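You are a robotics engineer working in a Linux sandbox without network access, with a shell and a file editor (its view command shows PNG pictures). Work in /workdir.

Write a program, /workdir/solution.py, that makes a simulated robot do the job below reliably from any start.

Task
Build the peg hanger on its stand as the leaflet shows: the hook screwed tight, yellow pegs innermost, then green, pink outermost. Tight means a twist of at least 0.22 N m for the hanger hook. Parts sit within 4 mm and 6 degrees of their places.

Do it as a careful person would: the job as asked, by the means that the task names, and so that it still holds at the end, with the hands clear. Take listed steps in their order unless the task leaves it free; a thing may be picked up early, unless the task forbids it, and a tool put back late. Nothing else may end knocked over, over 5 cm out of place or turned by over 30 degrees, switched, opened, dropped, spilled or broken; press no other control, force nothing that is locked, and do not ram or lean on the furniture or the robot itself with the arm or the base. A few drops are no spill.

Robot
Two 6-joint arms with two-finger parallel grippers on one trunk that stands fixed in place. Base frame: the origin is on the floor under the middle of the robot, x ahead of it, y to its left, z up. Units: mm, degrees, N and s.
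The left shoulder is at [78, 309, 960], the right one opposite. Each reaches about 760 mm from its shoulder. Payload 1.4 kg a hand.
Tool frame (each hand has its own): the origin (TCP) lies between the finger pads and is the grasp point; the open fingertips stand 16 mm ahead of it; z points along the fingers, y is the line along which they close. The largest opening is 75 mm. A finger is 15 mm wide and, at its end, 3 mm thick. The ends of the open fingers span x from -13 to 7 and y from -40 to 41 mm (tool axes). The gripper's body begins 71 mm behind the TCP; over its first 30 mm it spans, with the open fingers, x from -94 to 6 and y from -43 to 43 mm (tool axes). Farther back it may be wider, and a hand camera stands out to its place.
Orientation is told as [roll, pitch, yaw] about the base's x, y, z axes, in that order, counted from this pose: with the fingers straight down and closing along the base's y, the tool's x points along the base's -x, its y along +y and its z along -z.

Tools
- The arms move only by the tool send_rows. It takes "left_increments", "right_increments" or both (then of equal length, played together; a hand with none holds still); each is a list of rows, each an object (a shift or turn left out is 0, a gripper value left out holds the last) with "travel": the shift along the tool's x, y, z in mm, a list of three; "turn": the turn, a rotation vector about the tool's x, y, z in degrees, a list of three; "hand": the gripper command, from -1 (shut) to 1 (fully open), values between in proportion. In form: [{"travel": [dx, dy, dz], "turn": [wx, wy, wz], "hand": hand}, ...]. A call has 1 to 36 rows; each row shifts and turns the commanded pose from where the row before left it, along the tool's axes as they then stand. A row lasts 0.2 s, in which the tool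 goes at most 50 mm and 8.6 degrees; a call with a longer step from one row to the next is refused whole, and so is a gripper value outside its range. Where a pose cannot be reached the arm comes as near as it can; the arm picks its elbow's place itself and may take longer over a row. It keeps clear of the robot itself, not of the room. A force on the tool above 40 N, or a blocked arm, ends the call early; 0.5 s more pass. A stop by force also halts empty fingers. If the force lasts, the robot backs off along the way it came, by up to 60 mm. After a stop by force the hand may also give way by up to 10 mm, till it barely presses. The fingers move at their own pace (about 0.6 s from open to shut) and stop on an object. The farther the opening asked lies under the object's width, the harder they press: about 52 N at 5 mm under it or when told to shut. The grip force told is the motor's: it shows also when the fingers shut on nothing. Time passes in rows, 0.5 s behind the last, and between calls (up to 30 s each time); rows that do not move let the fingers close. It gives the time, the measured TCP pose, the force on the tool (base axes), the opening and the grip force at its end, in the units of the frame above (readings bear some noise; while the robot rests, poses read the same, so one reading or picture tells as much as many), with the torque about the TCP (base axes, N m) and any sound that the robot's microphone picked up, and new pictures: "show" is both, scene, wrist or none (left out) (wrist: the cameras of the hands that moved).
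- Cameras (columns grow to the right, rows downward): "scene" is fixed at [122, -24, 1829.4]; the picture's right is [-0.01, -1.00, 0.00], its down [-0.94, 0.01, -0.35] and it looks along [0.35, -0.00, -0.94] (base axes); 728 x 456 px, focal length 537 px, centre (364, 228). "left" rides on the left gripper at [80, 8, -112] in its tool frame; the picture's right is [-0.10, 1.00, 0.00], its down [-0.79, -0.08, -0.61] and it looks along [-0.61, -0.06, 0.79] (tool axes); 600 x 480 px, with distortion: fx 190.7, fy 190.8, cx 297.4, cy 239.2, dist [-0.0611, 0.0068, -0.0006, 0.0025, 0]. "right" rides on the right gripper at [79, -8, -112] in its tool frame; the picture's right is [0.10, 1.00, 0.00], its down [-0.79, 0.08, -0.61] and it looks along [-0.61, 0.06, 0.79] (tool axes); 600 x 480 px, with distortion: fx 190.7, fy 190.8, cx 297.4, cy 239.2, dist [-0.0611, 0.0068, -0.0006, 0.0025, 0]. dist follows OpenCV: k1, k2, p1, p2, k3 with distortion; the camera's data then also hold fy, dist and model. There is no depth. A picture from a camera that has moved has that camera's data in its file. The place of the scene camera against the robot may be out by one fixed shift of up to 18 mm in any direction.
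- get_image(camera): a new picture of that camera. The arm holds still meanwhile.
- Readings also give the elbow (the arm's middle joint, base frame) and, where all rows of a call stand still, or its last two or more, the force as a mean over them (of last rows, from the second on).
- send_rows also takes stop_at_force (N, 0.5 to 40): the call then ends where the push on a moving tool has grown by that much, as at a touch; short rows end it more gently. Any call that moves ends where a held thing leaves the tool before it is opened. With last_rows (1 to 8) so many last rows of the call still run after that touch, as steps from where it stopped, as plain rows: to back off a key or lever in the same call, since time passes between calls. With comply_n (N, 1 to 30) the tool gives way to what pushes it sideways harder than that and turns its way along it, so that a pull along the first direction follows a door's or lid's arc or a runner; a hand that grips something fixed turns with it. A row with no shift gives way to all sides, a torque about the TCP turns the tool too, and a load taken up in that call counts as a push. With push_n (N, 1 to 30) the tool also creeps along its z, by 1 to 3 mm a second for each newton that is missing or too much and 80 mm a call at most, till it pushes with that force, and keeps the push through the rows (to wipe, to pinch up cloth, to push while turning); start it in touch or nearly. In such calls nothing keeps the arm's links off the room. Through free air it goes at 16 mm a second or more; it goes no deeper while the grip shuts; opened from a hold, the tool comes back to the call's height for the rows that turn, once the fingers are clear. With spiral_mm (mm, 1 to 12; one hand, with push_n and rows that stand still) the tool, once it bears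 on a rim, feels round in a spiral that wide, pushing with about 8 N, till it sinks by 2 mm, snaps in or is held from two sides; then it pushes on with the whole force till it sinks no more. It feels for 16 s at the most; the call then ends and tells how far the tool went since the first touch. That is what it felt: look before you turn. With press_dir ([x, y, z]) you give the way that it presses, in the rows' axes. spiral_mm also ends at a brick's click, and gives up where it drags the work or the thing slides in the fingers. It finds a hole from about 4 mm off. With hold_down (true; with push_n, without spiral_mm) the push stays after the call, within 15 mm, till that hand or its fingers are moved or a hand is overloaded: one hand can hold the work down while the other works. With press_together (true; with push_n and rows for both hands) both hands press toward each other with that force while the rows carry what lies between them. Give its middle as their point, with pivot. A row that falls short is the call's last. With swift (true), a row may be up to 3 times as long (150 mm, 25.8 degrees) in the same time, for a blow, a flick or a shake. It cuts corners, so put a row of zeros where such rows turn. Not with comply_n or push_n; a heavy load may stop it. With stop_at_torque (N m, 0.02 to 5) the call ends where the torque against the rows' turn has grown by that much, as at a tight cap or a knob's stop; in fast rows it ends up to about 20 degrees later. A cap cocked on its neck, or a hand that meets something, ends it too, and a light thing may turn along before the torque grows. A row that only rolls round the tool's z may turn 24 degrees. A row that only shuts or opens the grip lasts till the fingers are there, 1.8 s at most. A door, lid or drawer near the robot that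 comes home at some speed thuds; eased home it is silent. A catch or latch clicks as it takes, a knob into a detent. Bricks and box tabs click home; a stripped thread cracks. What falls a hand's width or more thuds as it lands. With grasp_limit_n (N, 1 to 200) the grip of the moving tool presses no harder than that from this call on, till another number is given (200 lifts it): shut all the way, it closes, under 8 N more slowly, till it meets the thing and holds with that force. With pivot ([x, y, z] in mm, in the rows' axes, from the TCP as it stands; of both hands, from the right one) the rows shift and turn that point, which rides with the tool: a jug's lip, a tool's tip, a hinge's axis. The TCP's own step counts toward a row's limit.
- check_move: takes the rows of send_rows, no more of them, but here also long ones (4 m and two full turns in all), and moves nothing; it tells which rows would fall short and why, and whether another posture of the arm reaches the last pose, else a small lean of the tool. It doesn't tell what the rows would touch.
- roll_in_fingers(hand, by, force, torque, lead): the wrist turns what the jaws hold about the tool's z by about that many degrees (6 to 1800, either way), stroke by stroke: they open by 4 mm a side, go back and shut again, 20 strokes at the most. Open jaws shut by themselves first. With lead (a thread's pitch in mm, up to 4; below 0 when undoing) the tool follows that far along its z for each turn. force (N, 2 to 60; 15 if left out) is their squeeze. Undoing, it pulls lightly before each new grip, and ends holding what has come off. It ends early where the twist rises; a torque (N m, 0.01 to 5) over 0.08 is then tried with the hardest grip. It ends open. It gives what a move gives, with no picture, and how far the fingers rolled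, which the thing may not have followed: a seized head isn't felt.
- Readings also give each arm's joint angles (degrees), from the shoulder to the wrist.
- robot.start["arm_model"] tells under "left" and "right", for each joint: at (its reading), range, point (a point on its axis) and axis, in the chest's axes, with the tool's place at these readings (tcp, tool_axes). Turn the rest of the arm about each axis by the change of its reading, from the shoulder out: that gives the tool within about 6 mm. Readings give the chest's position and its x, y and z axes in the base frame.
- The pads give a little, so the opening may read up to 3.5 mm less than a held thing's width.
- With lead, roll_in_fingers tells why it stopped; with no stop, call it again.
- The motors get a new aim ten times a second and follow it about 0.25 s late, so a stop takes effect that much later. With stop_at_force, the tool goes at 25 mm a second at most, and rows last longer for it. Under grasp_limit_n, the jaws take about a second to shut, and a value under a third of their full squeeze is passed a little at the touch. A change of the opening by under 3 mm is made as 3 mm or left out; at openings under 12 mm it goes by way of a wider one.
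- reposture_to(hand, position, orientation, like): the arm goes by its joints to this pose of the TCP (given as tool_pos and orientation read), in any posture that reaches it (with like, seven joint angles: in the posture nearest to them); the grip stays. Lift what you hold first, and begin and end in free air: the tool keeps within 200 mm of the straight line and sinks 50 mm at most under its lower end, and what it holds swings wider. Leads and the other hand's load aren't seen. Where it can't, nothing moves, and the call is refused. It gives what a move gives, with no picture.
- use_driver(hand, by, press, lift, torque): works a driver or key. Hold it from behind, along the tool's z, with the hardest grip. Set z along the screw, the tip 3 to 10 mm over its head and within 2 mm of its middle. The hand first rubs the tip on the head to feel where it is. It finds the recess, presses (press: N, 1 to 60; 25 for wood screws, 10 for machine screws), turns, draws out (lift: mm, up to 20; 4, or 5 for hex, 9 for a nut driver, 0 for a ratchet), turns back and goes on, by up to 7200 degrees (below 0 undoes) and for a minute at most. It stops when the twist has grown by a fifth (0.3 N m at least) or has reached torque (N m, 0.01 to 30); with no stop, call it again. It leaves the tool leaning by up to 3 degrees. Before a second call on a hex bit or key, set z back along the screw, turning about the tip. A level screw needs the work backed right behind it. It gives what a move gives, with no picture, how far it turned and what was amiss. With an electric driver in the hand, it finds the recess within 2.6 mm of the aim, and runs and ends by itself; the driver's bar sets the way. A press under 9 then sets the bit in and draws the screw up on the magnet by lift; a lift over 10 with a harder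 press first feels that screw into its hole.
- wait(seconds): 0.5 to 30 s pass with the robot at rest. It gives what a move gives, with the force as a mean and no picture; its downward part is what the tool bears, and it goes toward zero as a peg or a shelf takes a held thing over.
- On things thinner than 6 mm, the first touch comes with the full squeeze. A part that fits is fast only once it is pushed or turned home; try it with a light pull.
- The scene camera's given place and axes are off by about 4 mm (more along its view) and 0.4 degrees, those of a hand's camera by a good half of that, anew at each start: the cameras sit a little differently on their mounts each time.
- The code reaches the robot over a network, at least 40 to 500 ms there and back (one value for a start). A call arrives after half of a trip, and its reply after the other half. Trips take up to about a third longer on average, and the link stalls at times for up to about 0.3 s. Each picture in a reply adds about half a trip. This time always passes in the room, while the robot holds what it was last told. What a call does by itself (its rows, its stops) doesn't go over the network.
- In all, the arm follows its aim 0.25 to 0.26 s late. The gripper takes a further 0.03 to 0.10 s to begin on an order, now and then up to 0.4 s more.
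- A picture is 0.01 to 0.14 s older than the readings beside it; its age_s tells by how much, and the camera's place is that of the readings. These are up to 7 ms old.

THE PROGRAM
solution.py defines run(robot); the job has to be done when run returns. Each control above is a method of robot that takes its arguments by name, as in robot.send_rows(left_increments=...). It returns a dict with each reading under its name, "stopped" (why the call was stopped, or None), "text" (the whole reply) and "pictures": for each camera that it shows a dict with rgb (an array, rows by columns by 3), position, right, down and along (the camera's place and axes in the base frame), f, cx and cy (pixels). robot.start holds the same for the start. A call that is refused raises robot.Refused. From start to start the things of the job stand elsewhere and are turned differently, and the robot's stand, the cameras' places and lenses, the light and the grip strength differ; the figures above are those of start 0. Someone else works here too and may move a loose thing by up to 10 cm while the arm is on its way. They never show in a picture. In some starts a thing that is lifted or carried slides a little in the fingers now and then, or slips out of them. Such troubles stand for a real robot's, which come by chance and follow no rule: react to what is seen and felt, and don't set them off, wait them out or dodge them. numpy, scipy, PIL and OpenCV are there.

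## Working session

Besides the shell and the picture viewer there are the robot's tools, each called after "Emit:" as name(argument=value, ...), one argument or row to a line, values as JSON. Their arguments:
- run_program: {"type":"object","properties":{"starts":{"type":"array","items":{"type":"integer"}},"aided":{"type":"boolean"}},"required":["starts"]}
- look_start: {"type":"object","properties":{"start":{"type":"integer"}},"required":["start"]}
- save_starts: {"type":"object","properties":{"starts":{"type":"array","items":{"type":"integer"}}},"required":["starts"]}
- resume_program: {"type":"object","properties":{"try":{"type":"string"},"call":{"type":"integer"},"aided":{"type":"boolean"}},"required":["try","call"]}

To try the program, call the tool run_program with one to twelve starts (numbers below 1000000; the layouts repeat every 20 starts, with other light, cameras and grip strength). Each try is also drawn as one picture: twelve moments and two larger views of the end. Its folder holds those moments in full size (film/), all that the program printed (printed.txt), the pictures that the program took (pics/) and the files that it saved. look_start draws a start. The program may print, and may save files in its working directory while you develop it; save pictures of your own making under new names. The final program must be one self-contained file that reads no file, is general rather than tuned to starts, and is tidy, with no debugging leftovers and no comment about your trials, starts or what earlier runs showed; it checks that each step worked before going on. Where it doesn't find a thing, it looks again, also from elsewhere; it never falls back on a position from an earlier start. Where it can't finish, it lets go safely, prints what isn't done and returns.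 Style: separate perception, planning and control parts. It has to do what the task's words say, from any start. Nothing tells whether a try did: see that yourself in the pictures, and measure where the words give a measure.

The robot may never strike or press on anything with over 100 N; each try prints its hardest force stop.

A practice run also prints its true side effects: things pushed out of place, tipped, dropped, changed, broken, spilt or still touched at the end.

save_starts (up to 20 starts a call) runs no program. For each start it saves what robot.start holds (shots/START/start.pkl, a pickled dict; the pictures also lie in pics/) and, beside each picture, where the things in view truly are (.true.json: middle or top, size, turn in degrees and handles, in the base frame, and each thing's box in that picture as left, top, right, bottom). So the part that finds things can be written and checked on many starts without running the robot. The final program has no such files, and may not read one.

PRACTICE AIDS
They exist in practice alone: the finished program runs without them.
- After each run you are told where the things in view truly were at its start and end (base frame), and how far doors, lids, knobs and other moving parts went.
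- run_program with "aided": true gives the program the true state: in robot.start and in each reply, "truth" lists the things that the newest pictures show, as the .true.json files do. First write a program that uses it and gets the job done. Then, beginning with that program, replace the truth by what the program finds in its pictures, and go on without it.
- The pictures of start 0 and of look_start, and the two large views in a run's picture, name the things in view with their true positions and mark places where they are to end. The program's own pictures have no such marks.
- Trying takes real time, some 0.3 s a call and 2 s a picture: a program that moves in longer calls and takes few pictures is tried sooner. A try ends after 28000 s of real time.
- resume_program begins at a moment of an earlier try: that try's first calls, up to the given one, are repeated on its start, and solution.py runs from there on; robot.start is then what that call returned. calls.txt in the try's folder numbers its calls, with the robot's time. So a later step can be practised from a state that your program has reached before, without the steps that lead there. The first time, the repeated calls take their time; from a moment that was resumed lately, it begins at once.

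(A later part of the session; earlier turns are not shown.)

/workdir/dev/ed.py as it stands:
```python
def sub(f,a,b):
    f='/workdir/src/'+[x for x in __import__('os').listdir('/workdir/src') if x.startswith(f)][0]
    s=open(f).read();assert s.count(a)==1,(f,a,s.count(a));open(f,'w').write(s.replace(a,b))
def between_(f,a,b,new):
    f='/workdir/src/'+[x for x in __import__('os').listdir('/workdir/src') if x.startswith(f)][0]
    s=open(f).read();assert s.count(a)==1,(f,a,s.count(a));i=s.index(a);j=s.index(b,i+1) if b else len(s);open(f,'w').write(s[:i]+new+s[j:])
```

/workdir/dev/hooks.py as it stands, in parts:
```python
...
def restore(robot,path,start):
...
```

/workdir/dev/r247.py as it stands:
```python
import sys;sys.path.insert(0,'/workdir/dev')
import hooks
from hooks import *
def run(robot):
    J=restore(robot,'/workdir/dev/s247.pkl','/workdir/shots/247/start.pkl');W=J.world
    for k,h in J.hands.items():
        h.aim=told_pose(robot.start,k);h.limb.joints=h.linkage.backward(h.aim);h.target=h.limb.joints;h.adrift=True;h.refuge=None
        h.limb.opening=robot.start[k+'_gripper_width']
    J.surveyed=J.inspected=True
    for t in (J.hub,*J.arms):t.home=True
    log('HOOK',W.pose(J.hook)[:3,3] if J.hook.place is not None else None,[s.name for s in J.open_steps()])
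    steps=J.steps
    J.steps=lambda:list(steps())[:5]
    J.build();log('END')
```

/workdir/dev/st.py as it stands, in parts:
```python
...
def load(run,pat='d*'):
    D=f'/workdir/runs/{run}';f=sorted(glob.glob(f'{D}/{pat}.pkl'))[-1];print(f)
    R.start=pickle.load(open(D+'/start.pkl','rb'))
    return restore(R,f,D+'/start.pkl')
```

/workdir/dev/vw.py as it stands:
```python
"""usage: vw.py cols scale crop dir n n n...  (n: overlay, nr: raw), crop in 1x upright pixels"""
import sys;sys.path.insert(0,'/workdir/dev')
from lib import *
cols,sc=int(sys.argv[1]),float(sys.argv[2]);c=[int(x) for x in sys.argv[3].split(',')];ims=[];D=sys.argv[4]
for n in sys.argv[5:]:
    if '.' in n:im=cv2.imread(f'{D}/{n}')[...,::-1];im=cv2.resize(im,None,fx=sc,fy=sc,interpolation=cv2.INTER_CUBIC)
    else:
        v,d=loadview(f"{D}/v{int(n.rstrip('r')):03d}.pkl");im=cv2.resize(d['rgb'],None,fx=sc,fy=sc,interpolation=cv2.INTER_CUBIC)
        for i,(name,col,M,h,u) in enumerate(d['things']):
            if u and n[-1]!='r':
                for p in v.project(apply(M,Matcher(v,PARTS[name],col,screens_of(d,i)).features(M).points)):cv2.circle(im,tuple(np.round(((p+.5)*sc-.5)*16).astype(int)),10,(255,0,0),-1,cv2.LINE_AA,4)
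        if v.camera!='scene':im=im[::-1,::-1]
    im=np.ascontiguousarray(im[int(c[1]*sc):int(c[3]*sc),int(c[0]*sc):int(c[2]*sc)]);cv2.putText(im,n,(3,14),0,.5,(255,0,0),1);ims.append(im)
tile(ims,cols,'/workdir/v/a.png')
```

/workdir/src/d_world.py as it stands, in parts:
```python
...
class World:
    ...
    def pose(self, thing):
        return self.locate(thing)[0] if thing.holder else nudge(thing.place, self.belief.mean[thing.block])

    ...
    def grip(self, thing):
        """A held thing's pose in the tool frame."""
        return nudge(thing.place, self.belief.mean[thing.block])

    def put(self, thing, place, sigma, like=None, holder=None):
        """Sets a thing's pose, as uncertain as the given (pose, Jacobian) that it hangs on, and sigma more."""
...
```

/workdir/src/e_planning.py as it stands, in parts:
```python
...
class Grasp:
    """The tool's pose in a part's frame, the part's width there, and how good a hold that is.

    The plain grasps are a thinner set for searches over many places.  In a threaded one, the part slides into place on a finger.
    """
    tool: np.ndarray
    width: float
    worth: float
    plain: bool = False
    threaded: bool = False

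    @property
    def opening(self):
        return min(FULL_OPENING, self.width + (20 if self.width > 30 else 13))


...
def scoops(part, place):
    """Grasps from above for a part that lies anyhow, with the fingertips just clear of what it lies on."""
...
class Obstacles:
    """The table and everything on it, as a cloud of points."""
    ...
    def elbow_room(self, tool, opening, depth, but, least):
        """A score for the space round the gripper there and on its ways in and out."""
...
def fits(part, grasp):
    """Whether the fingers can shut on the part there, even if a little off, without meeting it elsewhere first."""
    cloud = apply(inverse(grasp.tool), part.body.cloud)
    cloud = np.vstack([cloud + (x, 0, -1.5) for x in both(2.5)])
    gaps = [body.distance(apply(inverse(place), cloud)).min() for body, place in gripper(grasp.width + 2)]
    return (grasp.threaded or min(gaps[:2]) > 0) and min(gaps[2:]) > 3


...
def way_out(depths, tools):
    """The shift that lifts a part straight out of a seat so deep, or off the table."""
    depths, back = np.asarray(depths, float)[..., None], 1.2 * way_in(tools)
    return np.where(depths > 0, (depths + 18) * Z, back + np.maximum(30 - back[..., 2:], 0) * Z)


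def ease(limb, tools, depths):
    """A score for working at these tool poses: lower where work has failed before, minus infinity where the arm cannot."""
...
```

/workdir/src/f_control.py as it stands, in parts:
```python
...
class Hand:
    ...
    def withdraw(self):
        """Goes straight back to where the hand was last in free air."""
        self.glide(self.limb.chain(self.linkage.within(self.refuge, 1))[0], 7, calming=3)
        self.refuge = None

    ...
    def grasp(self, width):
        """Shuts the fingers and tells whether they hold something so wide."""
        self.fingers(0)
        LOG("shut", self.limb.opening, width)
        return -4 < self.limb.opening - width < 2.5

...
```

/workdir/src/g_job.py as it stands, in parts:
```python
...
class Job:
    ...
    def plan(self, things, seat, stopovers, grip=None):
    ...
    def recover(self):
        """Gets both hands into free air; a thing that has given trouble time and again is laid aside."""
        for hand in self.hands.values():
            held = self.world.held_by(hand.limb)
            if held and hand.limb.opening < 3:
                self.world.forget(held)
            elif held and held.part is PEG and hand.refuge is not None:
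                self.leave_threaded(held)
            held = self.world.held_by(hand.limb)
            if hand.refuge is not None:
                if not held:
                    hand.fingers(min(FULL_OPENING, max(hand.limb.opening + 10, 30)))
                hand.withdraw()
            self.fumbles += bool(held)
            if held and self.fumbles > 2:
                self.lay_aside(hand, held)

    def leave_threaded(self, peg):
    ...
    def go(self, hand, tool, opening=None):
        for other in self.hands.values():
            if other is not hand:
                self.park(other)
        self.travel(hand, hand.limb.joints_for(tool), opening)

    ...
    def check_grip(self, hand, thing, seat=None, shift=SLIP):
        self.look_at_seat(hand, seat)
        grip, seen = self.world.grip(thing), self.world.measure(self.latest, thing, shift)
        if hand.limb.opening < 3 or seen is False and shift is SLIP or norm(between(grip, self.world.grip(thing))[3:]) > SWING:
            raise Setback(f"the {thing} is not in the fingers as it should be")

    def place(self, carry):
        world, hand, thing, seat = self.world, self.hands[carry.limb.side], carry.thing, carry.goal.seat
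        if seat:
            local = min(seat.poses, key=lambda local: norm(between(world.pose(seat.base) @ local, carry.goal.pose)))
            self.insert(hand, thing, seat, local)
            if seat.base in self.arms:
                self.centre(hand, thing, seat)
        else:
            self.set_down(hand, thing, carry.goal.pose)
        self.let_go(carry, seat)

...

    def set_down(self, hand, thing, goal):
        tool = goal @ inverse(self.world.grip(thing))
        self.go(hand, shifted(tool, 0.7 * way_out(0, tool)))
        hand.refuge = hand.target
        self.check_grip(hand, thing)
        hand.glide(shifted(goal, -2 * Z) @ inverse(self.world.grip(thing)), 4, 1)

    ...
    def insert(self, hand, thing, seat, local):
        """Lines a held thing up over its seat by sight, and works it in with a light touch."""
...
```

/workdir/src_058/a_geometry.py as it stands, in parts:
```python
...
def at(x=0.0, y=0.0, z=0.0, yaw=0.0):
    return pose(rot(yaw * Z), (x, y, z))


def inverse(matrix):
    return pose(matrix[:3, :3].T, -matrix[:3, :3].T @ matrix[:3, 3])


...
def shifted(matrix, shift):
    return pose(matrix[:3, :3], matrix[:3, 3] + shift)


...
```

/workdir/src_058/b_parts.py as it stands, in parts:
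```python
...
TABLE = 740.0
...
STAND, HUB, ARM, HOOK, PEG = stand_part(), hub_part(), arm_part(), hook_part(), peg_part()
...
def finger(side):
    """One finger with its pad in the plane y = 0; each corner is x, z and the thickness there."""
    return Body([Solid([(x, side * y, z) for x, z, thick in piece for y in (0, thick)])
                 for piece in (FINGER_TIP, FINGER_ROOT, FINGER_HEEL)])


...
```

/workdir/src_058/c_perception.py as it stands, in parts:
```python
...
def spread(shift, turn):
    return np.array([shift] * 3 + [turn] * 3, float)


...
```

```bash
cd /workdir && grep -vE "  miss|   see" runs/064_start247/log.txt | cut -c1-200 | sed -n 38,70p; grep -E "\[7[0-9][0-9]\]   miss" runs/064_start247/log.txt | cut -c1-200 | tail -8; grep -l "meet the robot" runs/*/log.txt | wc -l; grep -h "meet the robot" runs/0[456]*/log.txt | cut -c1-200 | head
```

```text
[1084] FOUND white hook [631.11 366.75 762.48] [-0.   -0.97 -0.25] 9.76 
[1134] SETBACK no way to bring the white hook to its place
[1134] DUMP d0105_put_the_hook_on_the_hub_10 call 105 real 518 cpu 105
[1151] FOUND white hook [630.92 366.58 763.14] [-0.02 -0.97 -0.23] 9.28 
[1201] SETBACK no way to bring the white hook to its place
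[1201] DUMP d0120_put_the_hook_on_the_hub_11 call 120 real 554 cpu 121
[1218] FOUND white hook [630.68 366.4  762.71] [-0.23 -0.94 -0.26] 7.21 
[1268] SETBACK no way to bring the white hook to its place
[1268] DUMP d0135_put_the_hook_on_the_hub_12 call 135 real 590 cpu 136
[1284] FOUND white hook [630.53 366.3  763.01] [-0.23 -0.94 -0.26] 7.34 
[1334] SETBACK no way to bring the white hook to its place
[1334] DUMP d0150_put_the_hook_on_the_hub_13 call 150 real 626 cpu 151
[1351] FOUND white hook [630.78 366.42 763.4 ] [-0.02 -0.97 -0.23] 9.24 
[1401] SETBACK no way to bring the white hook to its place
[1401] DUMP d0165_put_the_hook_on_the_hub_14 call 165 real 659 cpu 166
[1418] FOUND white hook [630.33 365.98 763.13] [-0.14 -0.95 -0.27] 9.20 
[1468] SETBACK no way to bring the white hook to its place
[1468] DUMP d0180_put_the_hook_on_the_hub_15 call 180 real 692 cpu 180
[1484] FOUND white hook [630.86 366.48 762.86] [ 0.04 -0.97 -0.25] 10.72 
[1534] SETBACK no way to bring the white hook to its place
[1543] END
[702]   miss left [-0.02  0.2   2.06 -0.09 -0.53 -0.1 ] [ 0.95 -0.52  2.93] [  6.75  78.47  54.9  -34.41  69.31 -97.2 ]
[705]   miss left [-0.32 -0.8  -3.04  0.1   0.05 -0.05] [ 0.89 -0.43  3.34] [  6.75  78.47  54.9  -34.41  69.31 -97.2 ]
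[709]   miss left [-0.72 -0.5  -1.34  0.14 -0.09  0.04] [ 0.75 -0.61  2.35] [  6.75  78.47  54.9  -34.41  69.31 -97.2 ]
[762]   miss left [ 0.9  -0.36  2.83  0.02 -0.31 -0.22] [ 0. -0.  0.] [-15.11  42.52  83.57  15.08  90.21  -1.4 ]
[786]   miss left [ 0.05 -0.69  1.21  0.06  0.08  0.1 ] [ 0. -0.  0.] [-55.   5.  95.  80.  90.   0.]
2
[251] TEXT left ["left hand out of reach, approached as far as the arm can: row 11 (row 11: the arm would meet the robot's body; short by 10.0 mm and 6.0 degrees)"]
[253] TEXT left ["left hand out of reach, approached as far as the arm can: row 1 (row 1: the arm would meet the robot's body; short by 14.0 mm and 7.0 degrees)"]
[255] TEXT left ["left hand out of reach, approached as far as the arm can: row 1 (row 1: the arm would meet the robot's body; short by 22.0 mm and 0.0 degrees)"]
[732] TEXT left ["left hand out of reach, approached as far as the arm can: row 4 (row 4: the arm would meet the robot's body; short by 20.0 mm and 0.0 degrees)"]
```

View /workdir/runs/064_start247/film.png

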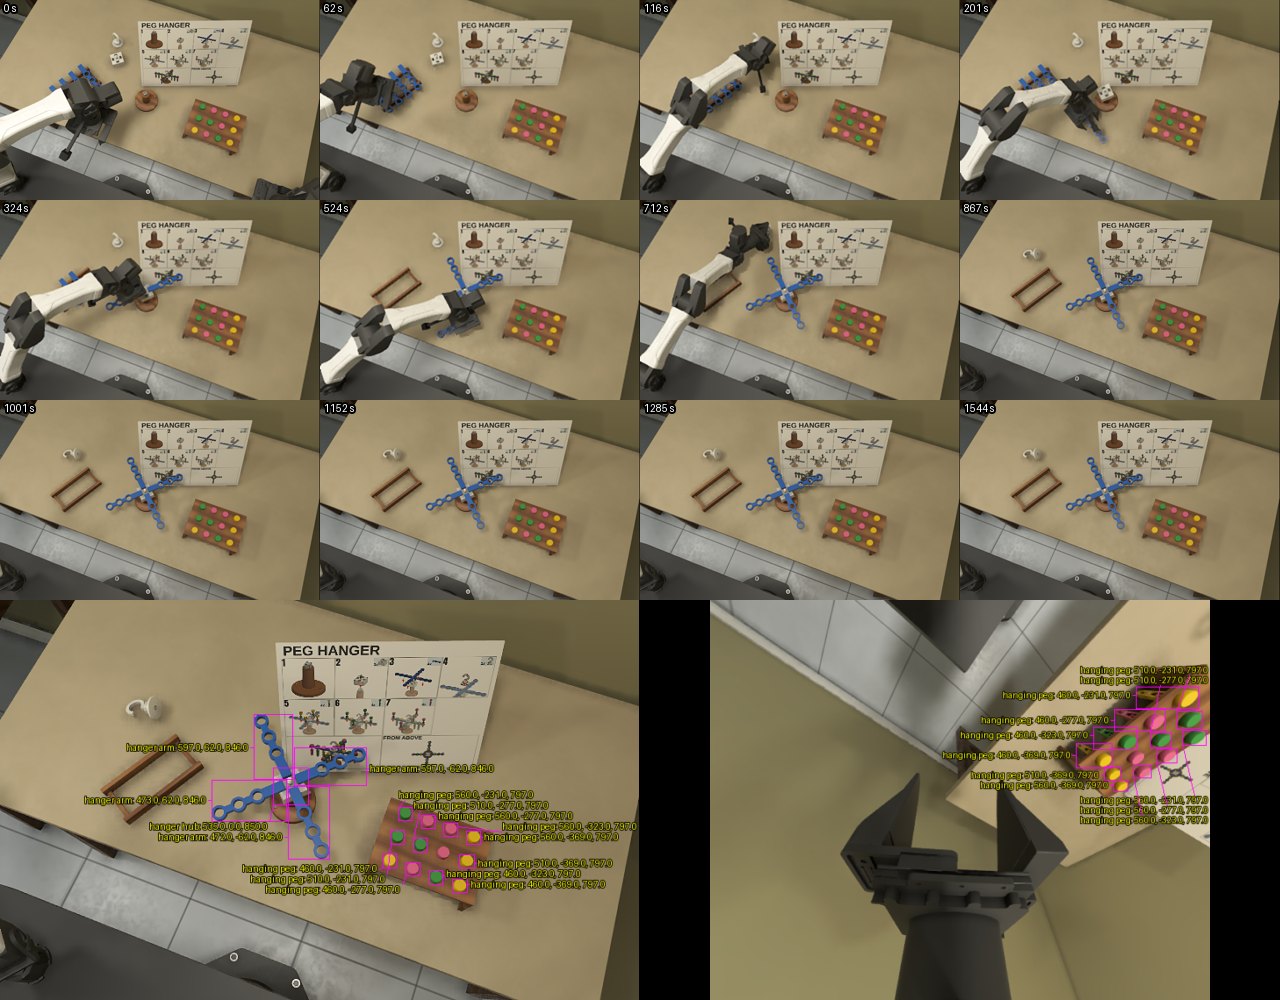

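```bash
cd /workdir && python3 - <<'EOF'
import sys;sys.path.insert(0,'dev')
from ed import *
sub('e_','''    The plain grasps are a thinner set for searches over many places.  In a threaded one, the part slides into place on a finger.
''','''    The plain grasps are a thinner set for searches over many places.  In a threaded one a finger passes through the part,
    which tips as the pads shut and rights itself when it is let go; it is carried as if it had not.
''')
sub('g_','''        hand.withdraw()
        self.check_grip(hand, thing)

    def take_hold''','''        hand.withdraw()
        if not carry.grasp.threaded:
            self.check_grip(hand, thing)

    def take_hold''')
sub('g_','self.set_down(hand, thing, carry.goal.pose)','self.set_down(hand, carry)')
sub('g_','''    def set_down(self, hand, thing, goal):
        tool = goal @ inverse(self.world.grip(thing))
        self.go(hand, shifted(tool, 0.7 * way_out(0, tool)))
        hand.refuge = hand.target
        self.check_grip(hand, thing)
''','''    def set_down(self, hand, carry):
        thing, goal = carry.thing, carry.goal.pose
        tool = goal @ inverse(self.world.grip(thing))
        self.go(hand, shifted(tool, 0.7 * way_out(0, tool)))
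        hand.refuge = hand.target
        if not carry.grasp.threaded:
            self.check_grip(hand, thing)
''')
EOF
cat > /tmp/t6.py <<'EOF'
import sys,os;sys.path.insert(0,'/workdir/dev')
os.chdir('/tmp')
import hooks
from hooks import *
import time
R0='/workdir/runs/064_start247/'
class R:
    Refused=Exception
    start=pickle.load(open('/workdir/shots/247/start.pkl','rb'))
import glob
f=sorted(glob.glob(R0+'d*_put_the_hook*'))
J=restore(R,f[6],'/workdir/shots/247/start.pkl');W=J.world
print(W.pose(J.hook).round(2))
for r in HOOK.rests:print(r[2].round(2))
P=W.pose(J.hook)
t=time.time();c=J.planner.plan([J.hook],J.stud);print(c and c.score,time.time()-t)
L=W.limbs['left'];ob=Obstacles(W)
for g in scoops(HOOK,P):
    T=P@g.tool;e=ease(L,T[None],0)[0]
    if np.isfinite(e):print(g.width,T[:3,2].round(2),round(float(e),2),fits(HOOK,g),ob.elbow_room(T,g.opening,0,J.hook,1.2),(g.tool[:3,2]).round(2))
EOF
python3 /tmp/t6.py; ls dev; nproc
```

```text
[[  0.96  -0.21  -0.18 629.74]
 [  0.12  -0.3    0.95 365.17]
 [ -0.25  -0.93  -0.26 764.98]
 [  0.     0.     0.     1.  ]]
[ 0.  0.  1. -0.]
[ 0.05 -0.95 -0.3  26.19]
[ 0.05  0.95 -0.3  26.19]
[-1.    0.   -0.08 25.9 ]
[ 1.    0.   -0.08 25.9 ]
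None 7.952873945236206
52 [ 0.35 -0.68 -0.65] 0.19 True -0.008577855669273049 [ 0.42  0.73 -0.54]
52 [ 0.35 -0.52 -0.78] 0.7 True 0.0 [ 0.47  0.81 -0.35]
52 [ 0.33 -0.33 -0.88] 0.8 True 0.0 [ 0.49  0.86 -0.15]
52 [ 0.29 -0.14 -0.95] 0.68 True 0.0 [0.5  0.86 0.06]
52 [ 0.24  0.06 -0.97] 0.17 True 0.0 [0.48 0.83 0.27]
52 [ 0.12  0.45 -0.88] -0.88 True 0.0 [0.39 0.67 0.64]
52 [ 0.18  0.26 -0.95] 0.59 True 0.0 [0.44 0.77 0.46]
52 [ 0.24  0.06 -0.97] 0.76 True 0.0 [0.48 0.83 0.27]
52 [ 0.29 -0.14 -0.95] 0.74 True 0.0 [0.5  0.86 0.06]
52 [ 0.33 -0.33 -0.88] 0.53 True 0.0 [ 0.49  0.86 -0.15]
52 [ 0.35 -0.52 -0.78] -1.73 True -0.27976976222184174 [ 0.47  0.81 -0.35]
__pycache__
ba.py
ba0.pkl
ba1.pkl
ba2.pkl
ba3.pkl
build.py
chk.py
col.py
ed.py
ends.py
fq.py
full.py
h1.py
h2.py
h3.py
h4.py
h5.py
h6.py
h7.py
h8.py
h9.py
held.pkl
hooks.py
hubonly.py
j1.py
j2.py
k1.py
k2.py
k3.py
k4.py
k5.py
k6.py
k7.py
kin.py
lib.py
m1.py
m10.py
m11.py
m12.py
m2.py
m3.py
m4.py
m5.py
m6.py
m7.py
m8.py
m9.py
models.py
mont.py
n1.py
n10.py
n11.py
n12.py
n13.py
n14.py
n15.py
n16.py
n17.py
n18.py
n19.py
n2.py
n20.py
n21.py
n22.py
n23.py
n24.py
n3.py
n4.py
n5.py
n6.py
n7.py
n8.py
n9.py
obs_026_start47.pkl
obs_027_start63.pkl
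obs_028_start58.pkl
obs_028_start67.pkl
obs_028_start68.pkl
obs_028_start73.pkl
p1.py
p2.py
q1.py
q2.pkl
q2.py
q3.py
r247.py
reach.py
res.py
rob.py
rp.py
s1.py
s2.py
s20_arms.pkl
s20_c4.pkl
s20_n7.pkl
s20_start.pkl
s20_tight.pkl
s20_turned.pkl
s247.pkl
sb.sh
st.py
t1.py
t10.py
t11.py
t12.py
t13.py
t14.py
t15.py
t16.py
t2.py
t3.py
t4.py
t5.py
t6.py
t7.py
t8.py
t9.py
truth.py
vis.py
vw.py
yaws.py
zoom.py
2
```

```bash
cd /workdir && for f in $(grep -l "left the tool" runs/0[3-6]*/log.txt); do echo "$f: $(grep -B0 -A4 'SETBACK.*left the tool' $f | grep -E 'FIND|FOUND' | head -3 | cut -c1-110 | tr '\n' ' ') || $(head -1 $(dirname $f)/printed.txt | cut -c1-70)"; done 2>/dev/null | head -60; grep -H "FOUND white hook" runs/0[3-6]*/log.txt | grep -v 064_ | awk '{print}' | grep -vE " 1\. *\]|0\.99\]" | cut -c1-140 | head -20
```

```text
runs/033_start119/log.txt: [1892] FIND ['pink peg']  || 
runs/041_start2000/log.txt: [1555] FIND ['green peg']  || 
runs/041_start2038/log.txt: [569] FIND ['white hook']  || Cannot put the hook on the hub: no way to bring the white hook to its 
runs/043_start142/log.txt: [469] FIND ['blue arm']  || 
runs/054_start199/log.txt: [289] FIND ['blue arm']  || Cannot put the arms into the hub: the blue arm did not stay where it w
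runs/058_start206/log.txt: [1876] FIND ['green peg']  || 
runs/063_start238/log.txt: [409] FIND ['blue arm']  || 
runs/041_start2038/log.txt:[825] FOUND white hook [866.84 482.   763.45] [-0.07  0.86 -0.5 ] -148.42 
runs/041_start2038/log.txt:[1207] FOUND white hook [652.97 101.71 767.04] [-1.    0.   -0.07] 120.43 
runs/041_start2038/log.txt:[1878] FOUND white hook [653.48 101.92 766.7 ] [ 0.04  0.95 -0.3 ] 25.63 
runs/041_start2038/log.txt:[1900] FOUND white hook [861.78 473.86 762.36] [-0.05  0.9  -0.44] -149.33 
runs/041_start2038/log.txt:[1944] FOUND white hook [655.88 100.09 766.01] [-0.99 -0.01 -0.16] 128.99 
runs/041_start2038/log.txt:[2161] FOUND white hook [653.17 103.19 767.17] [-0.99  0.01 -0.16] 120.88 
runs/041_start2038/log.txt:[2231] FOUND white hook [655.31 100.54 765.66] [ 0.01 -0.91 -0.4 ] -143.30 
runs/041_start2038/log.txt:[2231] FOUND white hook [657.09  99.02 766.1 ] [ 0.06 -0.97 -0.24] -151.48 
runs/041_start2096/log.txt:[963] FOUND white hook [771.72 463.16 743.15] [ 0.12 -0.99 -0.11] -51.15 
```

```bash
cd /workdir && cp dev/r247.py solution.py
```

```text
(no output)
```

Emit:
resume_program(
  try="061_start247",
  call=216,
)

```text
start 247: the program ran to its end; ended at 885 s after 65 calls; force stops 0; side effects: none; picture: runs/065_start247/film.png
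truly, at the start (base frame, mm): hanger hub middle [668.0, 192.0, 765.0], turned -52.0 degrees; hanger arm middle [408.0, 336.0, 761.0], turned -118.0 degrees; hanger arm middle [452.0, 312.0, 761.0], turned -118.0 degrees; hanger arm middle [496.0, 288.0, 761.0], turned -118.0 degrees; hanger arm middle [540.0, 265.0, 761.0], turned -118.0 degrees; hanging peg middle [510.0, -369.0, 797.0], turned -90.0 degrees; hanging peg middle [460.0, -231.0, 797.0], turned -90.0 degrees; hanging peg middle [460.0, -369.0, 797.0], turned -90.0 degrees; hanging peg middle [560.0, -369.0, 797.0], turned -90.0 degrees; hanging peg middle [460.0, -323.0, 797.0], turned -90.0 degrees; hanging peg middle [510.0, -277.0, 797.0], turned -90.0 degrees; hanging peg middle [560.0, -231.0, 797.0], turned -90.0 degrees; hanging peg middle [510.0, -231.0, 797.0], turned -90.0 degrees; hanging peg middle [560.0, -277.0, 797.0], turned -90.0 degrees; hanging peg middle [560.0, -323.0, 797.0], turned -90.0 degrees; hanging peg middle [460.0, -277.0, 797.0], turned -90.0 degrees
truly, at the end (base frame, mm): hanger hub middle [535.0, 0.0, 850.0], turned -137.0 degrees; hanger arm middle [594.0, -65.0, 846.0], turned -47.0 degrees; hanger arm middle [470.0, -60.0, 846.0], turned -137.0 degrees; hanger arm middle [600.0, 59.0, 846.0], turned 43.0 degrees; hanger arm middle [476.0, 65.0, 846.0], turned 133.0 degrees; hanging peg middle [510.0, -369.0, 797.0], turned -90.0 degrees; hanging peg middle [460.0, -231.0, 797.0], turned -90.0 degrees; hanging peg middle [460.0, -369.0, 797.0], turned -90.0 degrees; hanging peg middle [560.0, -369.0, 797.0], turned -90.0 degrees; hanging peg middle [460.0, -323.0, 797.0], turned -90.0 degrees; hanging peg middle [510.0, -277.0, 797.0], turned -90.0 degrees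; hanging peg middle [560.0, -231.0, 797.0], turned -90.0 degrees; hanging peg middle [510.0, -231.0, 797.0], turned -90.0 degrees; hanging peg middle [560.0, -277.0, 797.0], turned -90.0 degrees; hanging peg middle [560.0, -323.0, 797.0], turned -90.0 degrees; hanging peg middle [460.0, -277.0, 797.0], turned -90.0 degrees
```

```bash
cd /workdir && cp solution_058.py solution.py; grep -vE "  miss" runs/065_start247/log.txt | cut -c1-200 | head -60
```

```text
[0] HOOK [816.27 197.64 739.88] ['put the hook on the hub', 'screw the hook tight', 'hang the yellow pegs', 'hang the green pegs', 'hang the pink pegs', 'set the hanger square']
[0] DUMP d0000_put_the_hook_on_the_hub_1 call 0 real 0 cpu 1
[0] PLAN white hook left -8.70 10 [816.27 197.64 739.88] [600. 400. 740.] False [ 0.68  0.68 -0.29]
   see #1 | stand - | hook 0.83/1.0/177 1.3 X2 | arm -
[687] pick [ 50.21 -27.18 -10.45  -0.33  -0.79   0.52] [-0.3  -0.09  0.01 -0.07 -0.02  0.78]
   see #2 | stand - | hook 0.80/0.9/198 3.9 X4 | arm -
[693] pick [ 3.47 -1.49 -3.95 -0.08 -0.41 -0.25] [ 3.04 -0.92 -0.01 -0.07 -0.    0.59]
   see #3 | stand - | hook 0.75/0.9/202 1.3 X0 | arm -
[704] pick [ 1.88  0.62 -0.43  0.08 -0.1   0.03] [ 3.52 -1.06 -0.   -0.08  0.01  0.57]
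[708] shut 9.60 10
[712] grip [ 0.24 -0.87  0.25  0.75  0.19 -0.14]
   see #4 | hook 0.80/1.0/178 13.1 X42
[732] PLACED white hook [-7.09 -7.19  1.2   0.56 -0.55 12.86]
[732] DUMP d0018_check_the_arms_1 call 18 real 25 cpu 3
   see #5 | stand 0.90/0.7/100 0.8 X2 | hub 0.68/0.6/52 2.7 X2 | arm 0.79/0.7/65 3.1 X4 | arm 0.87/0.9/198 2.4 X4 | arm 0.83/0.9/234 3.1 X8 | arm 0.80/0.6/72 2.9 X6
   see #6 | stand 0.95/0.7/98 2.5 X3 | hub 0.69/0.5/46 1.8 X3 | arm 0.82/0.8/78 1.6 X2 | arm 0.82/0.8/100 1.0 X1 | arm 0.89/0.9/244 1.2 X2 | arm 0.90/0.9/174 2.2 X2
   see #7 | stand 0.91/0.7/101 0.6 X1 | hub 0.56/0.5/49 2.0 X2 | arm 0.89/0.6/74 2.1 X2 | arm 0.94/0.9/236 2.0 X2 | arm 0.94/0.9/201 1.0 X1 | arm 0.86/0.6/56 1.0 X1
   see #8 | stand 0.95/0.7/98 1.2 X1 | hub 0.72/0.5/47 1.2 X1 | arm 0.94/0.9/176 1.3 X1 | arm 0.95/0.9/237 1.3 X2 | arm 0.88/0.8/108 1.2 X2 | arm 0.75/0.8/77 0.9 X1
[786] INSPECT white hub [True, True, True, True]
[786] INSPECT blue arm [True, True, True, True]
[786] JUDGE blue arm [ 0.27 -0.02  0.45] 2.14 True
[786] INSPECT blue arm [True, True, True, True]
[786] JUDGE blue arm [-0.26  0.18  0.89] 2.34 True
[786] INSPECT blue arm [True, True, True, True]
[786] JUDGE blue arm [-0.22 -0.07  0.93] 2.23 True
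[786] INSPECT blue arm [True, True, True, True]
[786] JUDGE blue arm [ 0.22 -0.25  0.43] 1.83 True
[786] DUMP d0032_put_the_hook_on_the_hub_2 call 32 real 45 cpu 5
[786] PLAN white hook left -0.63 7.50 [591.66 392.67 740.46] [533.72  -0.87 876.11] True [ 0.64 -0.01 -0.77]
   see #9 | stand 0.85/0.8/86 0.8 X1 | hook 0.89/1.0/168 1.2 X1 | arm 0.93/0.9/99 1.6 X7 | arm 0.82/0.9/140 1.4 X5
[793] pick [ 18.23  -9.66 -53.44  -0.36   0.41   0.44] [-0.49  0.44 -0.02 -0.4   0.47  0.37]
   see #10 | stand 0.82/0.8/95 1.2 X3 | hook 0.78/1.0/202 0.6 X1 | arm 0.91/0.9/111 0.7 X2 | arm 0.84/0.7/111 0.3 X4
[799] pick [ 0.48 -0.02 -3.61 -0.27 -0.22  0.34] [-0.71  0.79  0.51 -0.52  0.4   0.74]
   see #11 | stand 0.81/0.8/101 1.1 X1 | hook 0.81/1.0/195 0.7 X0 | arm 0.93/0.9/106 0.2 X1 | arm 0.80/0.6/108 0.2 X3
[806] pick [ 0.35 -0.51 -0.19 -0.15 -0.19 -0.02] [-0.94  1.    0.8  -0.56  0.35  0.8 ]
[810] shut 7.00 7.50
   see #12 | stand 0.83/0.8/89 0.7 X1 | hook 0.77/0.7/148 2.2 X1
[814] grip [-0.95  0.41  0.45  0.22  0.56  0.77]
   see #13 | stand 0.87/0.5/121 1.6 X3 | hub 0.75/0.4/76 0.4 X0 | arm 0.78/0.8/135 0.5 X1 | arm 0.99/0.8/384 1.0 X2 | arm 0.97/0.6/296 1.3 X5 | arm 0.80/0.8/143 0.3 X1 | hook 0.74/0.7/140 0.8 X8
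   see #14 | stand 0.87/0.5/121 1.7 X5 | hub 0.76/0.4/76 0.6 X1 | arm 0.79/0.8/129 0.8 X1 | arm 0.97/0.8/391 0.6 X1 | arm 0.95/0.6/304 0.7 X2 | arm 0.81/0.8/142 0.7 X2 | hook 0.74/0.7/143 0.7 X2
[830] hover [-2.76  0.1  10.17] [ 0.44  0.95 -0.31]
   see #15 | stand 0.87/0.5/121 0.9 X3 | hub 0.75/0.4/77 0.5 X1 | arm 0.74/0.8/130 0.6 X1 | arm 0.96/0.7/387 0.5 X1 | arm 0.96/0.6/308 0.5 X1 | arm 0.80/0.8/143 0.4 X1 | hook 0.76/0.7/140 0.1 X1
[835] hover [-1.66  0.26  9.41] [ 0.2   0.54 -0.18]
   see #16 | stand 0.84/0.5/125 0.8 X5 | hub 0.78/0.4/75 0.3 X0 | arm 0.74/0.8/129 0.5 X1 | arm 0.97/0.7/385 0.4 X1 | arm 0.93/0.6/311 0.3 X0 | arm 0.83/0.8/141 0.3 X1 | hook 0.72/0.7/141 0.5 X1
[843] hover [-2.34  1.84  8.75] [ 0.46  0.73 -0.02]
   see #17 | stand 0.88/0.5/120 1.0 X3 | hub 0.78/0.4/78 0.2 X0 | arm 0.75/0.8/131 0.8 X1 | arm 0.96/0.7/384 0.2 X0 | arm 0.94/0.6/307 0.4 X1 | arm 0.81/0.8/145 0.7 X1 | hook 0.73/0.7/144 0.6 X1
[847] hover [-2.11 -0.19  9.89] [ 0.45  0.66 -0.11]
   see #18 | stand 0.88/0.5/133 1.4 X2 | hub 0.64/0.4/75 0.3 X0 | arm 0.82/0.8/120 0.9 X0 | arm 0.94/0.7/385 0.3 X0 | arm 0.89/0.6/328 0.4 X1 | arm 0.84/0.8/132 0.7 X1 | hook 0.78/0.7/141 0.1 X1
[852] sink 0 [ 0.25  0.13 -0.42] [ 0.2   0.25 -0.2 ] [ 0.11  0.07 -0.03 -0.08  0.17  0.23]
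   see #19 | stand 0.91/0.5/130 1.6 X2 | hub 0.67/0.4/74 0.7 X2 | arm 0.84/0.8/120 0.9 X0 | arm 0.94/0.7/385 0.7 X1 | arm 0.88/0.6/323 0.1 X0 | arm 0.84/0.8/130 0.6 X1 | hook 0.74/0.7/140 0.1 X0
[856] sink 0 [ 0.32  0.05 -0.42] [ 0.2   0.24 -0.19] [ 0.25 -0.15 -0.03  0.05  0.28  0.47]
[865] stroke 76.42 [-0.1, -0.08, 0.14] [-7.3, 2.0, -1.4]
   see #20 | stand 0.75/0.4/77 1.1 X10 | hub 0.76/0.4/60 1.4 X4 | hook 0.83/1.0/171 1.1 X2 | arm 0.76/0.8/108 2.0 X2 | arm 0.87/0.8/154 0.6 X3 | arm 0.97/0.5/223 1.3 X4 | arm 0.94/0.8/348 1.2 X1
[873] PLACED white hook [ -0.74  -0.65  -1.1   -0.66  -0.59 -74.66]
[873] JUDGE white hook [-0.08 -0.11 -0.83] 0.39 True
[885] END
```

```bash
cd /workdir && cat > /tmp/t7.py <<'EOF'
import sys,os;sys.path.insert(0,'/workdir/dev')
os.chdir('/tmp')
import hooks
from hooks import *
import time,glob
R0='/workdir/runs/064_start247/'
class R:
    Refused=Exception
    start=pickle.load(open('/workdir/shots/247/start.pkl','rb'))
f=sorted(glob.glob(R0+'d*_put_the_hook*'))
J=restore(R,f[6],'/workdir/shots/247/start.pkl');W=J.world
rng=np.random.default_rng(int(sys.argv[1]))
for i in range(10):
    k=rng.integers(1,5);x,y,yaw=rng.uniform(600,700),rng.uniform(200,420),rng.uniform(0,360)
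    P=at(x,y,TABLE,yaw)@HOOK.rests[k]
    W.put(J.hook,P,spread(1,1))
    t=time.time();c=J.planner.plan([J.hook],J.stud)
    print(k,P[:3,3].round(),P[:3,2].round(2),c and (round(float(c.score),1),c.grasp.width,c.goal.pose[:3,3].round(),c.goal.pose[2,:3].round(2)),round(time.time()-t))
EOF
python3 /tmp/t7.py 1 > /tmp/o1 & python3 /tmp/t7.py 2 > /tmp/o2; wait; cat /tmp/o1 /tmp/o2; python3 dev/vw.py 2 2 150,100,450,340 runs/064_start247 12 13 2>&1 | tail -1
```

```text
2 [695. 232. 766.] [-0.35 -0.89 -0.3 ] None 3
3 [631. 293. 766.] [ 0.47 -0.88 -0.08] (-6.5, 52, array([400., 240., 766.]), array([-1.  ,  0.  , -0.08])) 4
2 [655. 206. 766.] [-0.95  0.03 -0.3 ] (-9.7, 52, array([360.,  80., 766.]), array([ 0.05,  0.95, -0.3 ])) 6
2 [654. 273. 766.] [-0.94 -0.18 -0.3 ] (-9.6, 52, array([ 360., -160.,  766.]), array([ 0.05,  0.95, -0.3 ])) 4
1 [645. 229. 766.] [-0.5  -0.81 -0.3 ] (-9.1, 52, array([400.,   0., 766.]), array([ 0.05, -0.95, -0.3 ])) 4
2 [620. 258. 766.] [-0.95  0.05 -0.3 ] (-9.1, 52, array([400.,   0., 766.]), array([ 0.05,  0.95, -0.3 ])) 5
1 [649. 416. 766.] [ 0.17  0.94 -0.3 ] (-9.5, 52, array([400.,  80., 766.]), array([ 0.05, -0.95, -0.3 ])) 5
2 [672. 319. 766.] [ 0.95  0.11 -0.3 ] (-8.5, 52, array([360., 160., 766.]), array([ 0.05,  0.95, -0.3 ])) 4
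3 [697. 314. 766.] [ 0.74  0.66 -0.08] (-7.9, 52, array([360., 240., 766.]), array([-1.  ,  0.  , -0.08])) 4
1 [662. 371. 766.] [ 0.66 -0.69 -0.3 ] (-8.7, 52, array([360., 160., 766.]), array([ 0.05, -0.95, -0.3 ])) 3
4 [630. 379. 766.] [-0.84 -0.54 -0.08] (-3.3, 7.5, array([400., -80., 766.]), array([ 1.  ,  0.  , -0.08])) 4
2 [660. 360. 766.] [ 0.86 -0.41 -0.3 ] (-8.5, 52, array([360., 160., 766.]), array([ 0.05,  0.95, -0.3 ])) 4
4 [627. 345. 766.] [ 0.92  0.38 -0.08] (-4.4, 52, array([360., 160., 766.]), array([ 1.  ,  0.  , -0.08])) 3
1 [615. 295. 766.] [ 0.86 -0.42 -0.3 ] (-8.2, 52, array([360., 160., 766.]), array([ 0.05, -0.95, -0.3 ])) 4
4 [663. 413. 766.] [ 0.41  0.91 -0.08] (-6.1, 52, array([440., 160., 766.]), array([ 1.  ,  0.  , -0.08])) 3
2 [639. 241. 766.] [ 0.81  0.5  -0.3 ] (-8.5, 52, array([360., 160., 766.]), array([ 0.05,  0.95, -0.3 ])) 4
3 [689. 371. 766.] [-0.41  0.91 -0.08] None 3
3 [692. 304. 766.] [-0.35 -0.94 -0.08] None 3
3 [610. 244. 766.] [ 0.75 -0.66 -0.08] (-6.4, 52, array([440., 160., 766.]), array([-1.  ,  0.  , -0.08])) 4
1 [668. 387. 766.] [ 0.78 -0.54 -0.3 ] (-8.6, 52, array([360., 160., 766.]), array([ 0.05, -0.95, -0.3 ])) 4
```

```bash
cd /workdir && python3 dev/build.py && wc -l solution.py && grep -nE "LOG|DUMP|TRACE|NOTE|open\(|pickle|truth" solution.py; python3 -m pyflakes solution.py 2>&1 | head; diff solution_058.py solution.py | grep '^>' | cut -c1-150; awk 'length>140' solution.py | wc -l; cp solution.py solution_066.py; rm -rf src_066; cp -r src src_066
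```

```text
/workdir/solution.py 2593 lines; longest 139
2593 solution.py
python3.13: No module named pyflakes
>     The plain grasps are a thinner set for searches over many places.  In a threaded one a finger passes through the part,
>     which tips as the pads shut and rights itself when it is let go; it is carried as if it had not.
>     threaded: bool = False
> def threaded_grasps():
>     """Grasps with one finger through the hook's eye and the other over it: the hand reaches farthest on its side."""
>     return [Grasp(at(0, 0, HOOK_EYE + 17, yaw + skew) @ pose(rot((-90 - dip) * X) @ rot(roll * Z)) @ at(2.5, 0, -11),
>                   10, -2 - abs(skew) / 30, True, True)
>             for yaw, skew, dip, roll in itertools.product((0, 180), (-15, 0, 15), (10, 17), (0, 180))]
> 
> 
>     return {HUB: hub, ARM: arm, HOOK: hook + threaded_grasps(), PEG: peg}
>     return (grasp.threaded or min(gaps[:2]) > 0) and min(gaps[2:]) > 3
>     depths, back = np.asarray(depths, float)[..., None], 1.2 * way_in(tools)
>     return np.where(depths > 0, (depths + 18) * Z, back + np.maximum(30 - back[..., 2:], 0) * Z)
>     def lag(self):
>         """The shift by which the tool stays behind its target."""
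>         return between(self.tool(), self.limb.chain(self.target)[0])[:3]
> 
> # How far the hub can turn either way on its tenon, how far an outer peg may lie round from its place (a degree is 2.6 mm),
> # and by how much the arms may differ in that.
> HUB_PLAY, ASKEW, OUT_OF_LINE = 1.9, 0.9, 1.4
>         self.screwed, self.dragged, self.square, self.truings = 0.0, [], None, 0
>         """For each arm, by how many degrees its outer ring lies round from its place."""
>         back = inverse(pose(self.square[:3, :3], self.world.pose(self.hub)[:3, 3]))
>         rings = {arm: apply(back @ self.world.pose(arm), RINGS[-1] * X) @ arm.seat.poses[0][:3, :3] for arm in self.arms if arm.seat}
>         return {arm: np.arctan2(y, x) / RAD for arm, (x, y, _) in rings.items()}
> 
>     def centring(self):
>         """The turn that brings the hanger as a whole closest to square."""
>         angles = self.askew().values()
>         return -(max(angles) + min(angles)) / 2
>         """Whether an outer peg is off its place; with each go at it, a little more of the 4 mm allowed is let pass."""
>         return any(abs(angle) > ASKEW + 0.1 * self.truings for angle in self.askew().values())
>         """Takes hold of an outer peg where it hangs, to straighten the hanger; if an arm is out of line, of its peg."""
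>         askew = self.askew()
>         angles = list(askew.values())
>         odd = max(askew, key=lambda arm: abs(askew[arm] - np.median(angles))) if np.ptp(angles) > OUT_OF_LINE else None
>         carry = self.planner.handle([self.world.occupant(ring) for ring in self.outer_rings if odd in (None, ring.base)])
>         hand, peg, ring = self.hands[carry.limb.side], carry.thing, carry.thing.seat
>         with noting_snags(carry, self.world.pose(peg)):
>             if odd:
>                 self.steer(hand, peg, ring, lambda: self.pulling(odd))
>                 hand.relax()
>             self.steer(hand, peg, ring, self.centring)
>         self.truings += 1
>     def pulling(self, arm):
>         """The turn that takes the hanger to the end of its play, and this arm a little farther, into line with the rest."""
>         askew = self.askew()
>         own, rest = askew.pop(arm), np.median(list(askew.values()))
>         side, lacking = np.sign(rest - own), abs(rest - own)
>         return side * (max(HUB_PLAY - side * rest, 0) + min(lacking, 1)) if lacking > OUT_OF_LINE / 3 else 0
> 
>     def steer(self, hand, peg, ring, wanted):
>         """Looks and swings the hanger by the turn that is then wanted, until hardly any is or the hand is held back."""
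>         for _ in range(6):
>             self.check_grip(hand, peg, ring, PIVOT)
>             self.look_down(self.scene())
>             self.world.tie(peg, ring, 3)
>             if abs(wanted()) < ASKEW / 4 or norm(hand.lag()) > 4:
>             self.swing(hand, peg, wanted())
> 
>     def centre(self, hand, peg, ring):
>         """Leaves the hanger in the middle of its play, where the next touch turns it rather than twists an arm."""
>         self.world.jostle(self.hub, (0, 0, 0, 0, 0, 2))
>         self.world.tie(peg, ring, 3)
>         if abs(self.centring()) > ASKEW / 2:
>             self.swing(hand, peg, np.clip(self.centring(), *both(HUB_PLAY)))
> 
>     def swing(self, hand, peg, angle):
>         """Turns the hanger on its stand, with a peg in its ring for a handle."""
>         spot, centre = self.world.pose(peg), self.world.pose(self.hub)[:3, 3]
>         before, shift = hand.tool(), between(spot, swung(spot, centre, angle))[:3]
>         hand.glide(shifted(hand.limb.chain(hand.target)[0], shift), 2, calming=6)
>         self.world.swing(self.hub, angle * np.clip(between(before, hand.tool())[:3] @ shift / (shift @ shift), 0, 1))
>         if self.tight:
>             self.look_down(self.overview())
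>     def look_down(self, view):
>         """Measures the finished hanger in a picture from above, which alone tells well how its arms point."""
>         world = self.world
>         world.jostle(self.hub, (0.1, 0.1, 0.1, 0.5, 0.5, 2))
>         for arm in self.arms:
>             world.jostle(arm, (0.2, 0.2, 0, 0, 0, 1.7), TONGUE * X)
>         for thing in (self.rack, *self.hanger()):
>             if thing.part is PEG:
>                 world.jostle(thing, (1, 1, 0, 0, 0, 0))
>                 world.tie(thing, thing.seat, 1.2)
>             world.measure(view, thing)
> 
>         if not carry.grasp.threaded:
>             self.check_grip(hand, thing)
>                 self.centre(hand, thing, seat)
>             self.set_down(hand, carry)
>     def set_down(self, hand, carry):
>         thing, goal = carry.thing, carry.goal.pose
>         if not carry.grasp.threaded:
>             self.check_grip(hand, thing)
0
```

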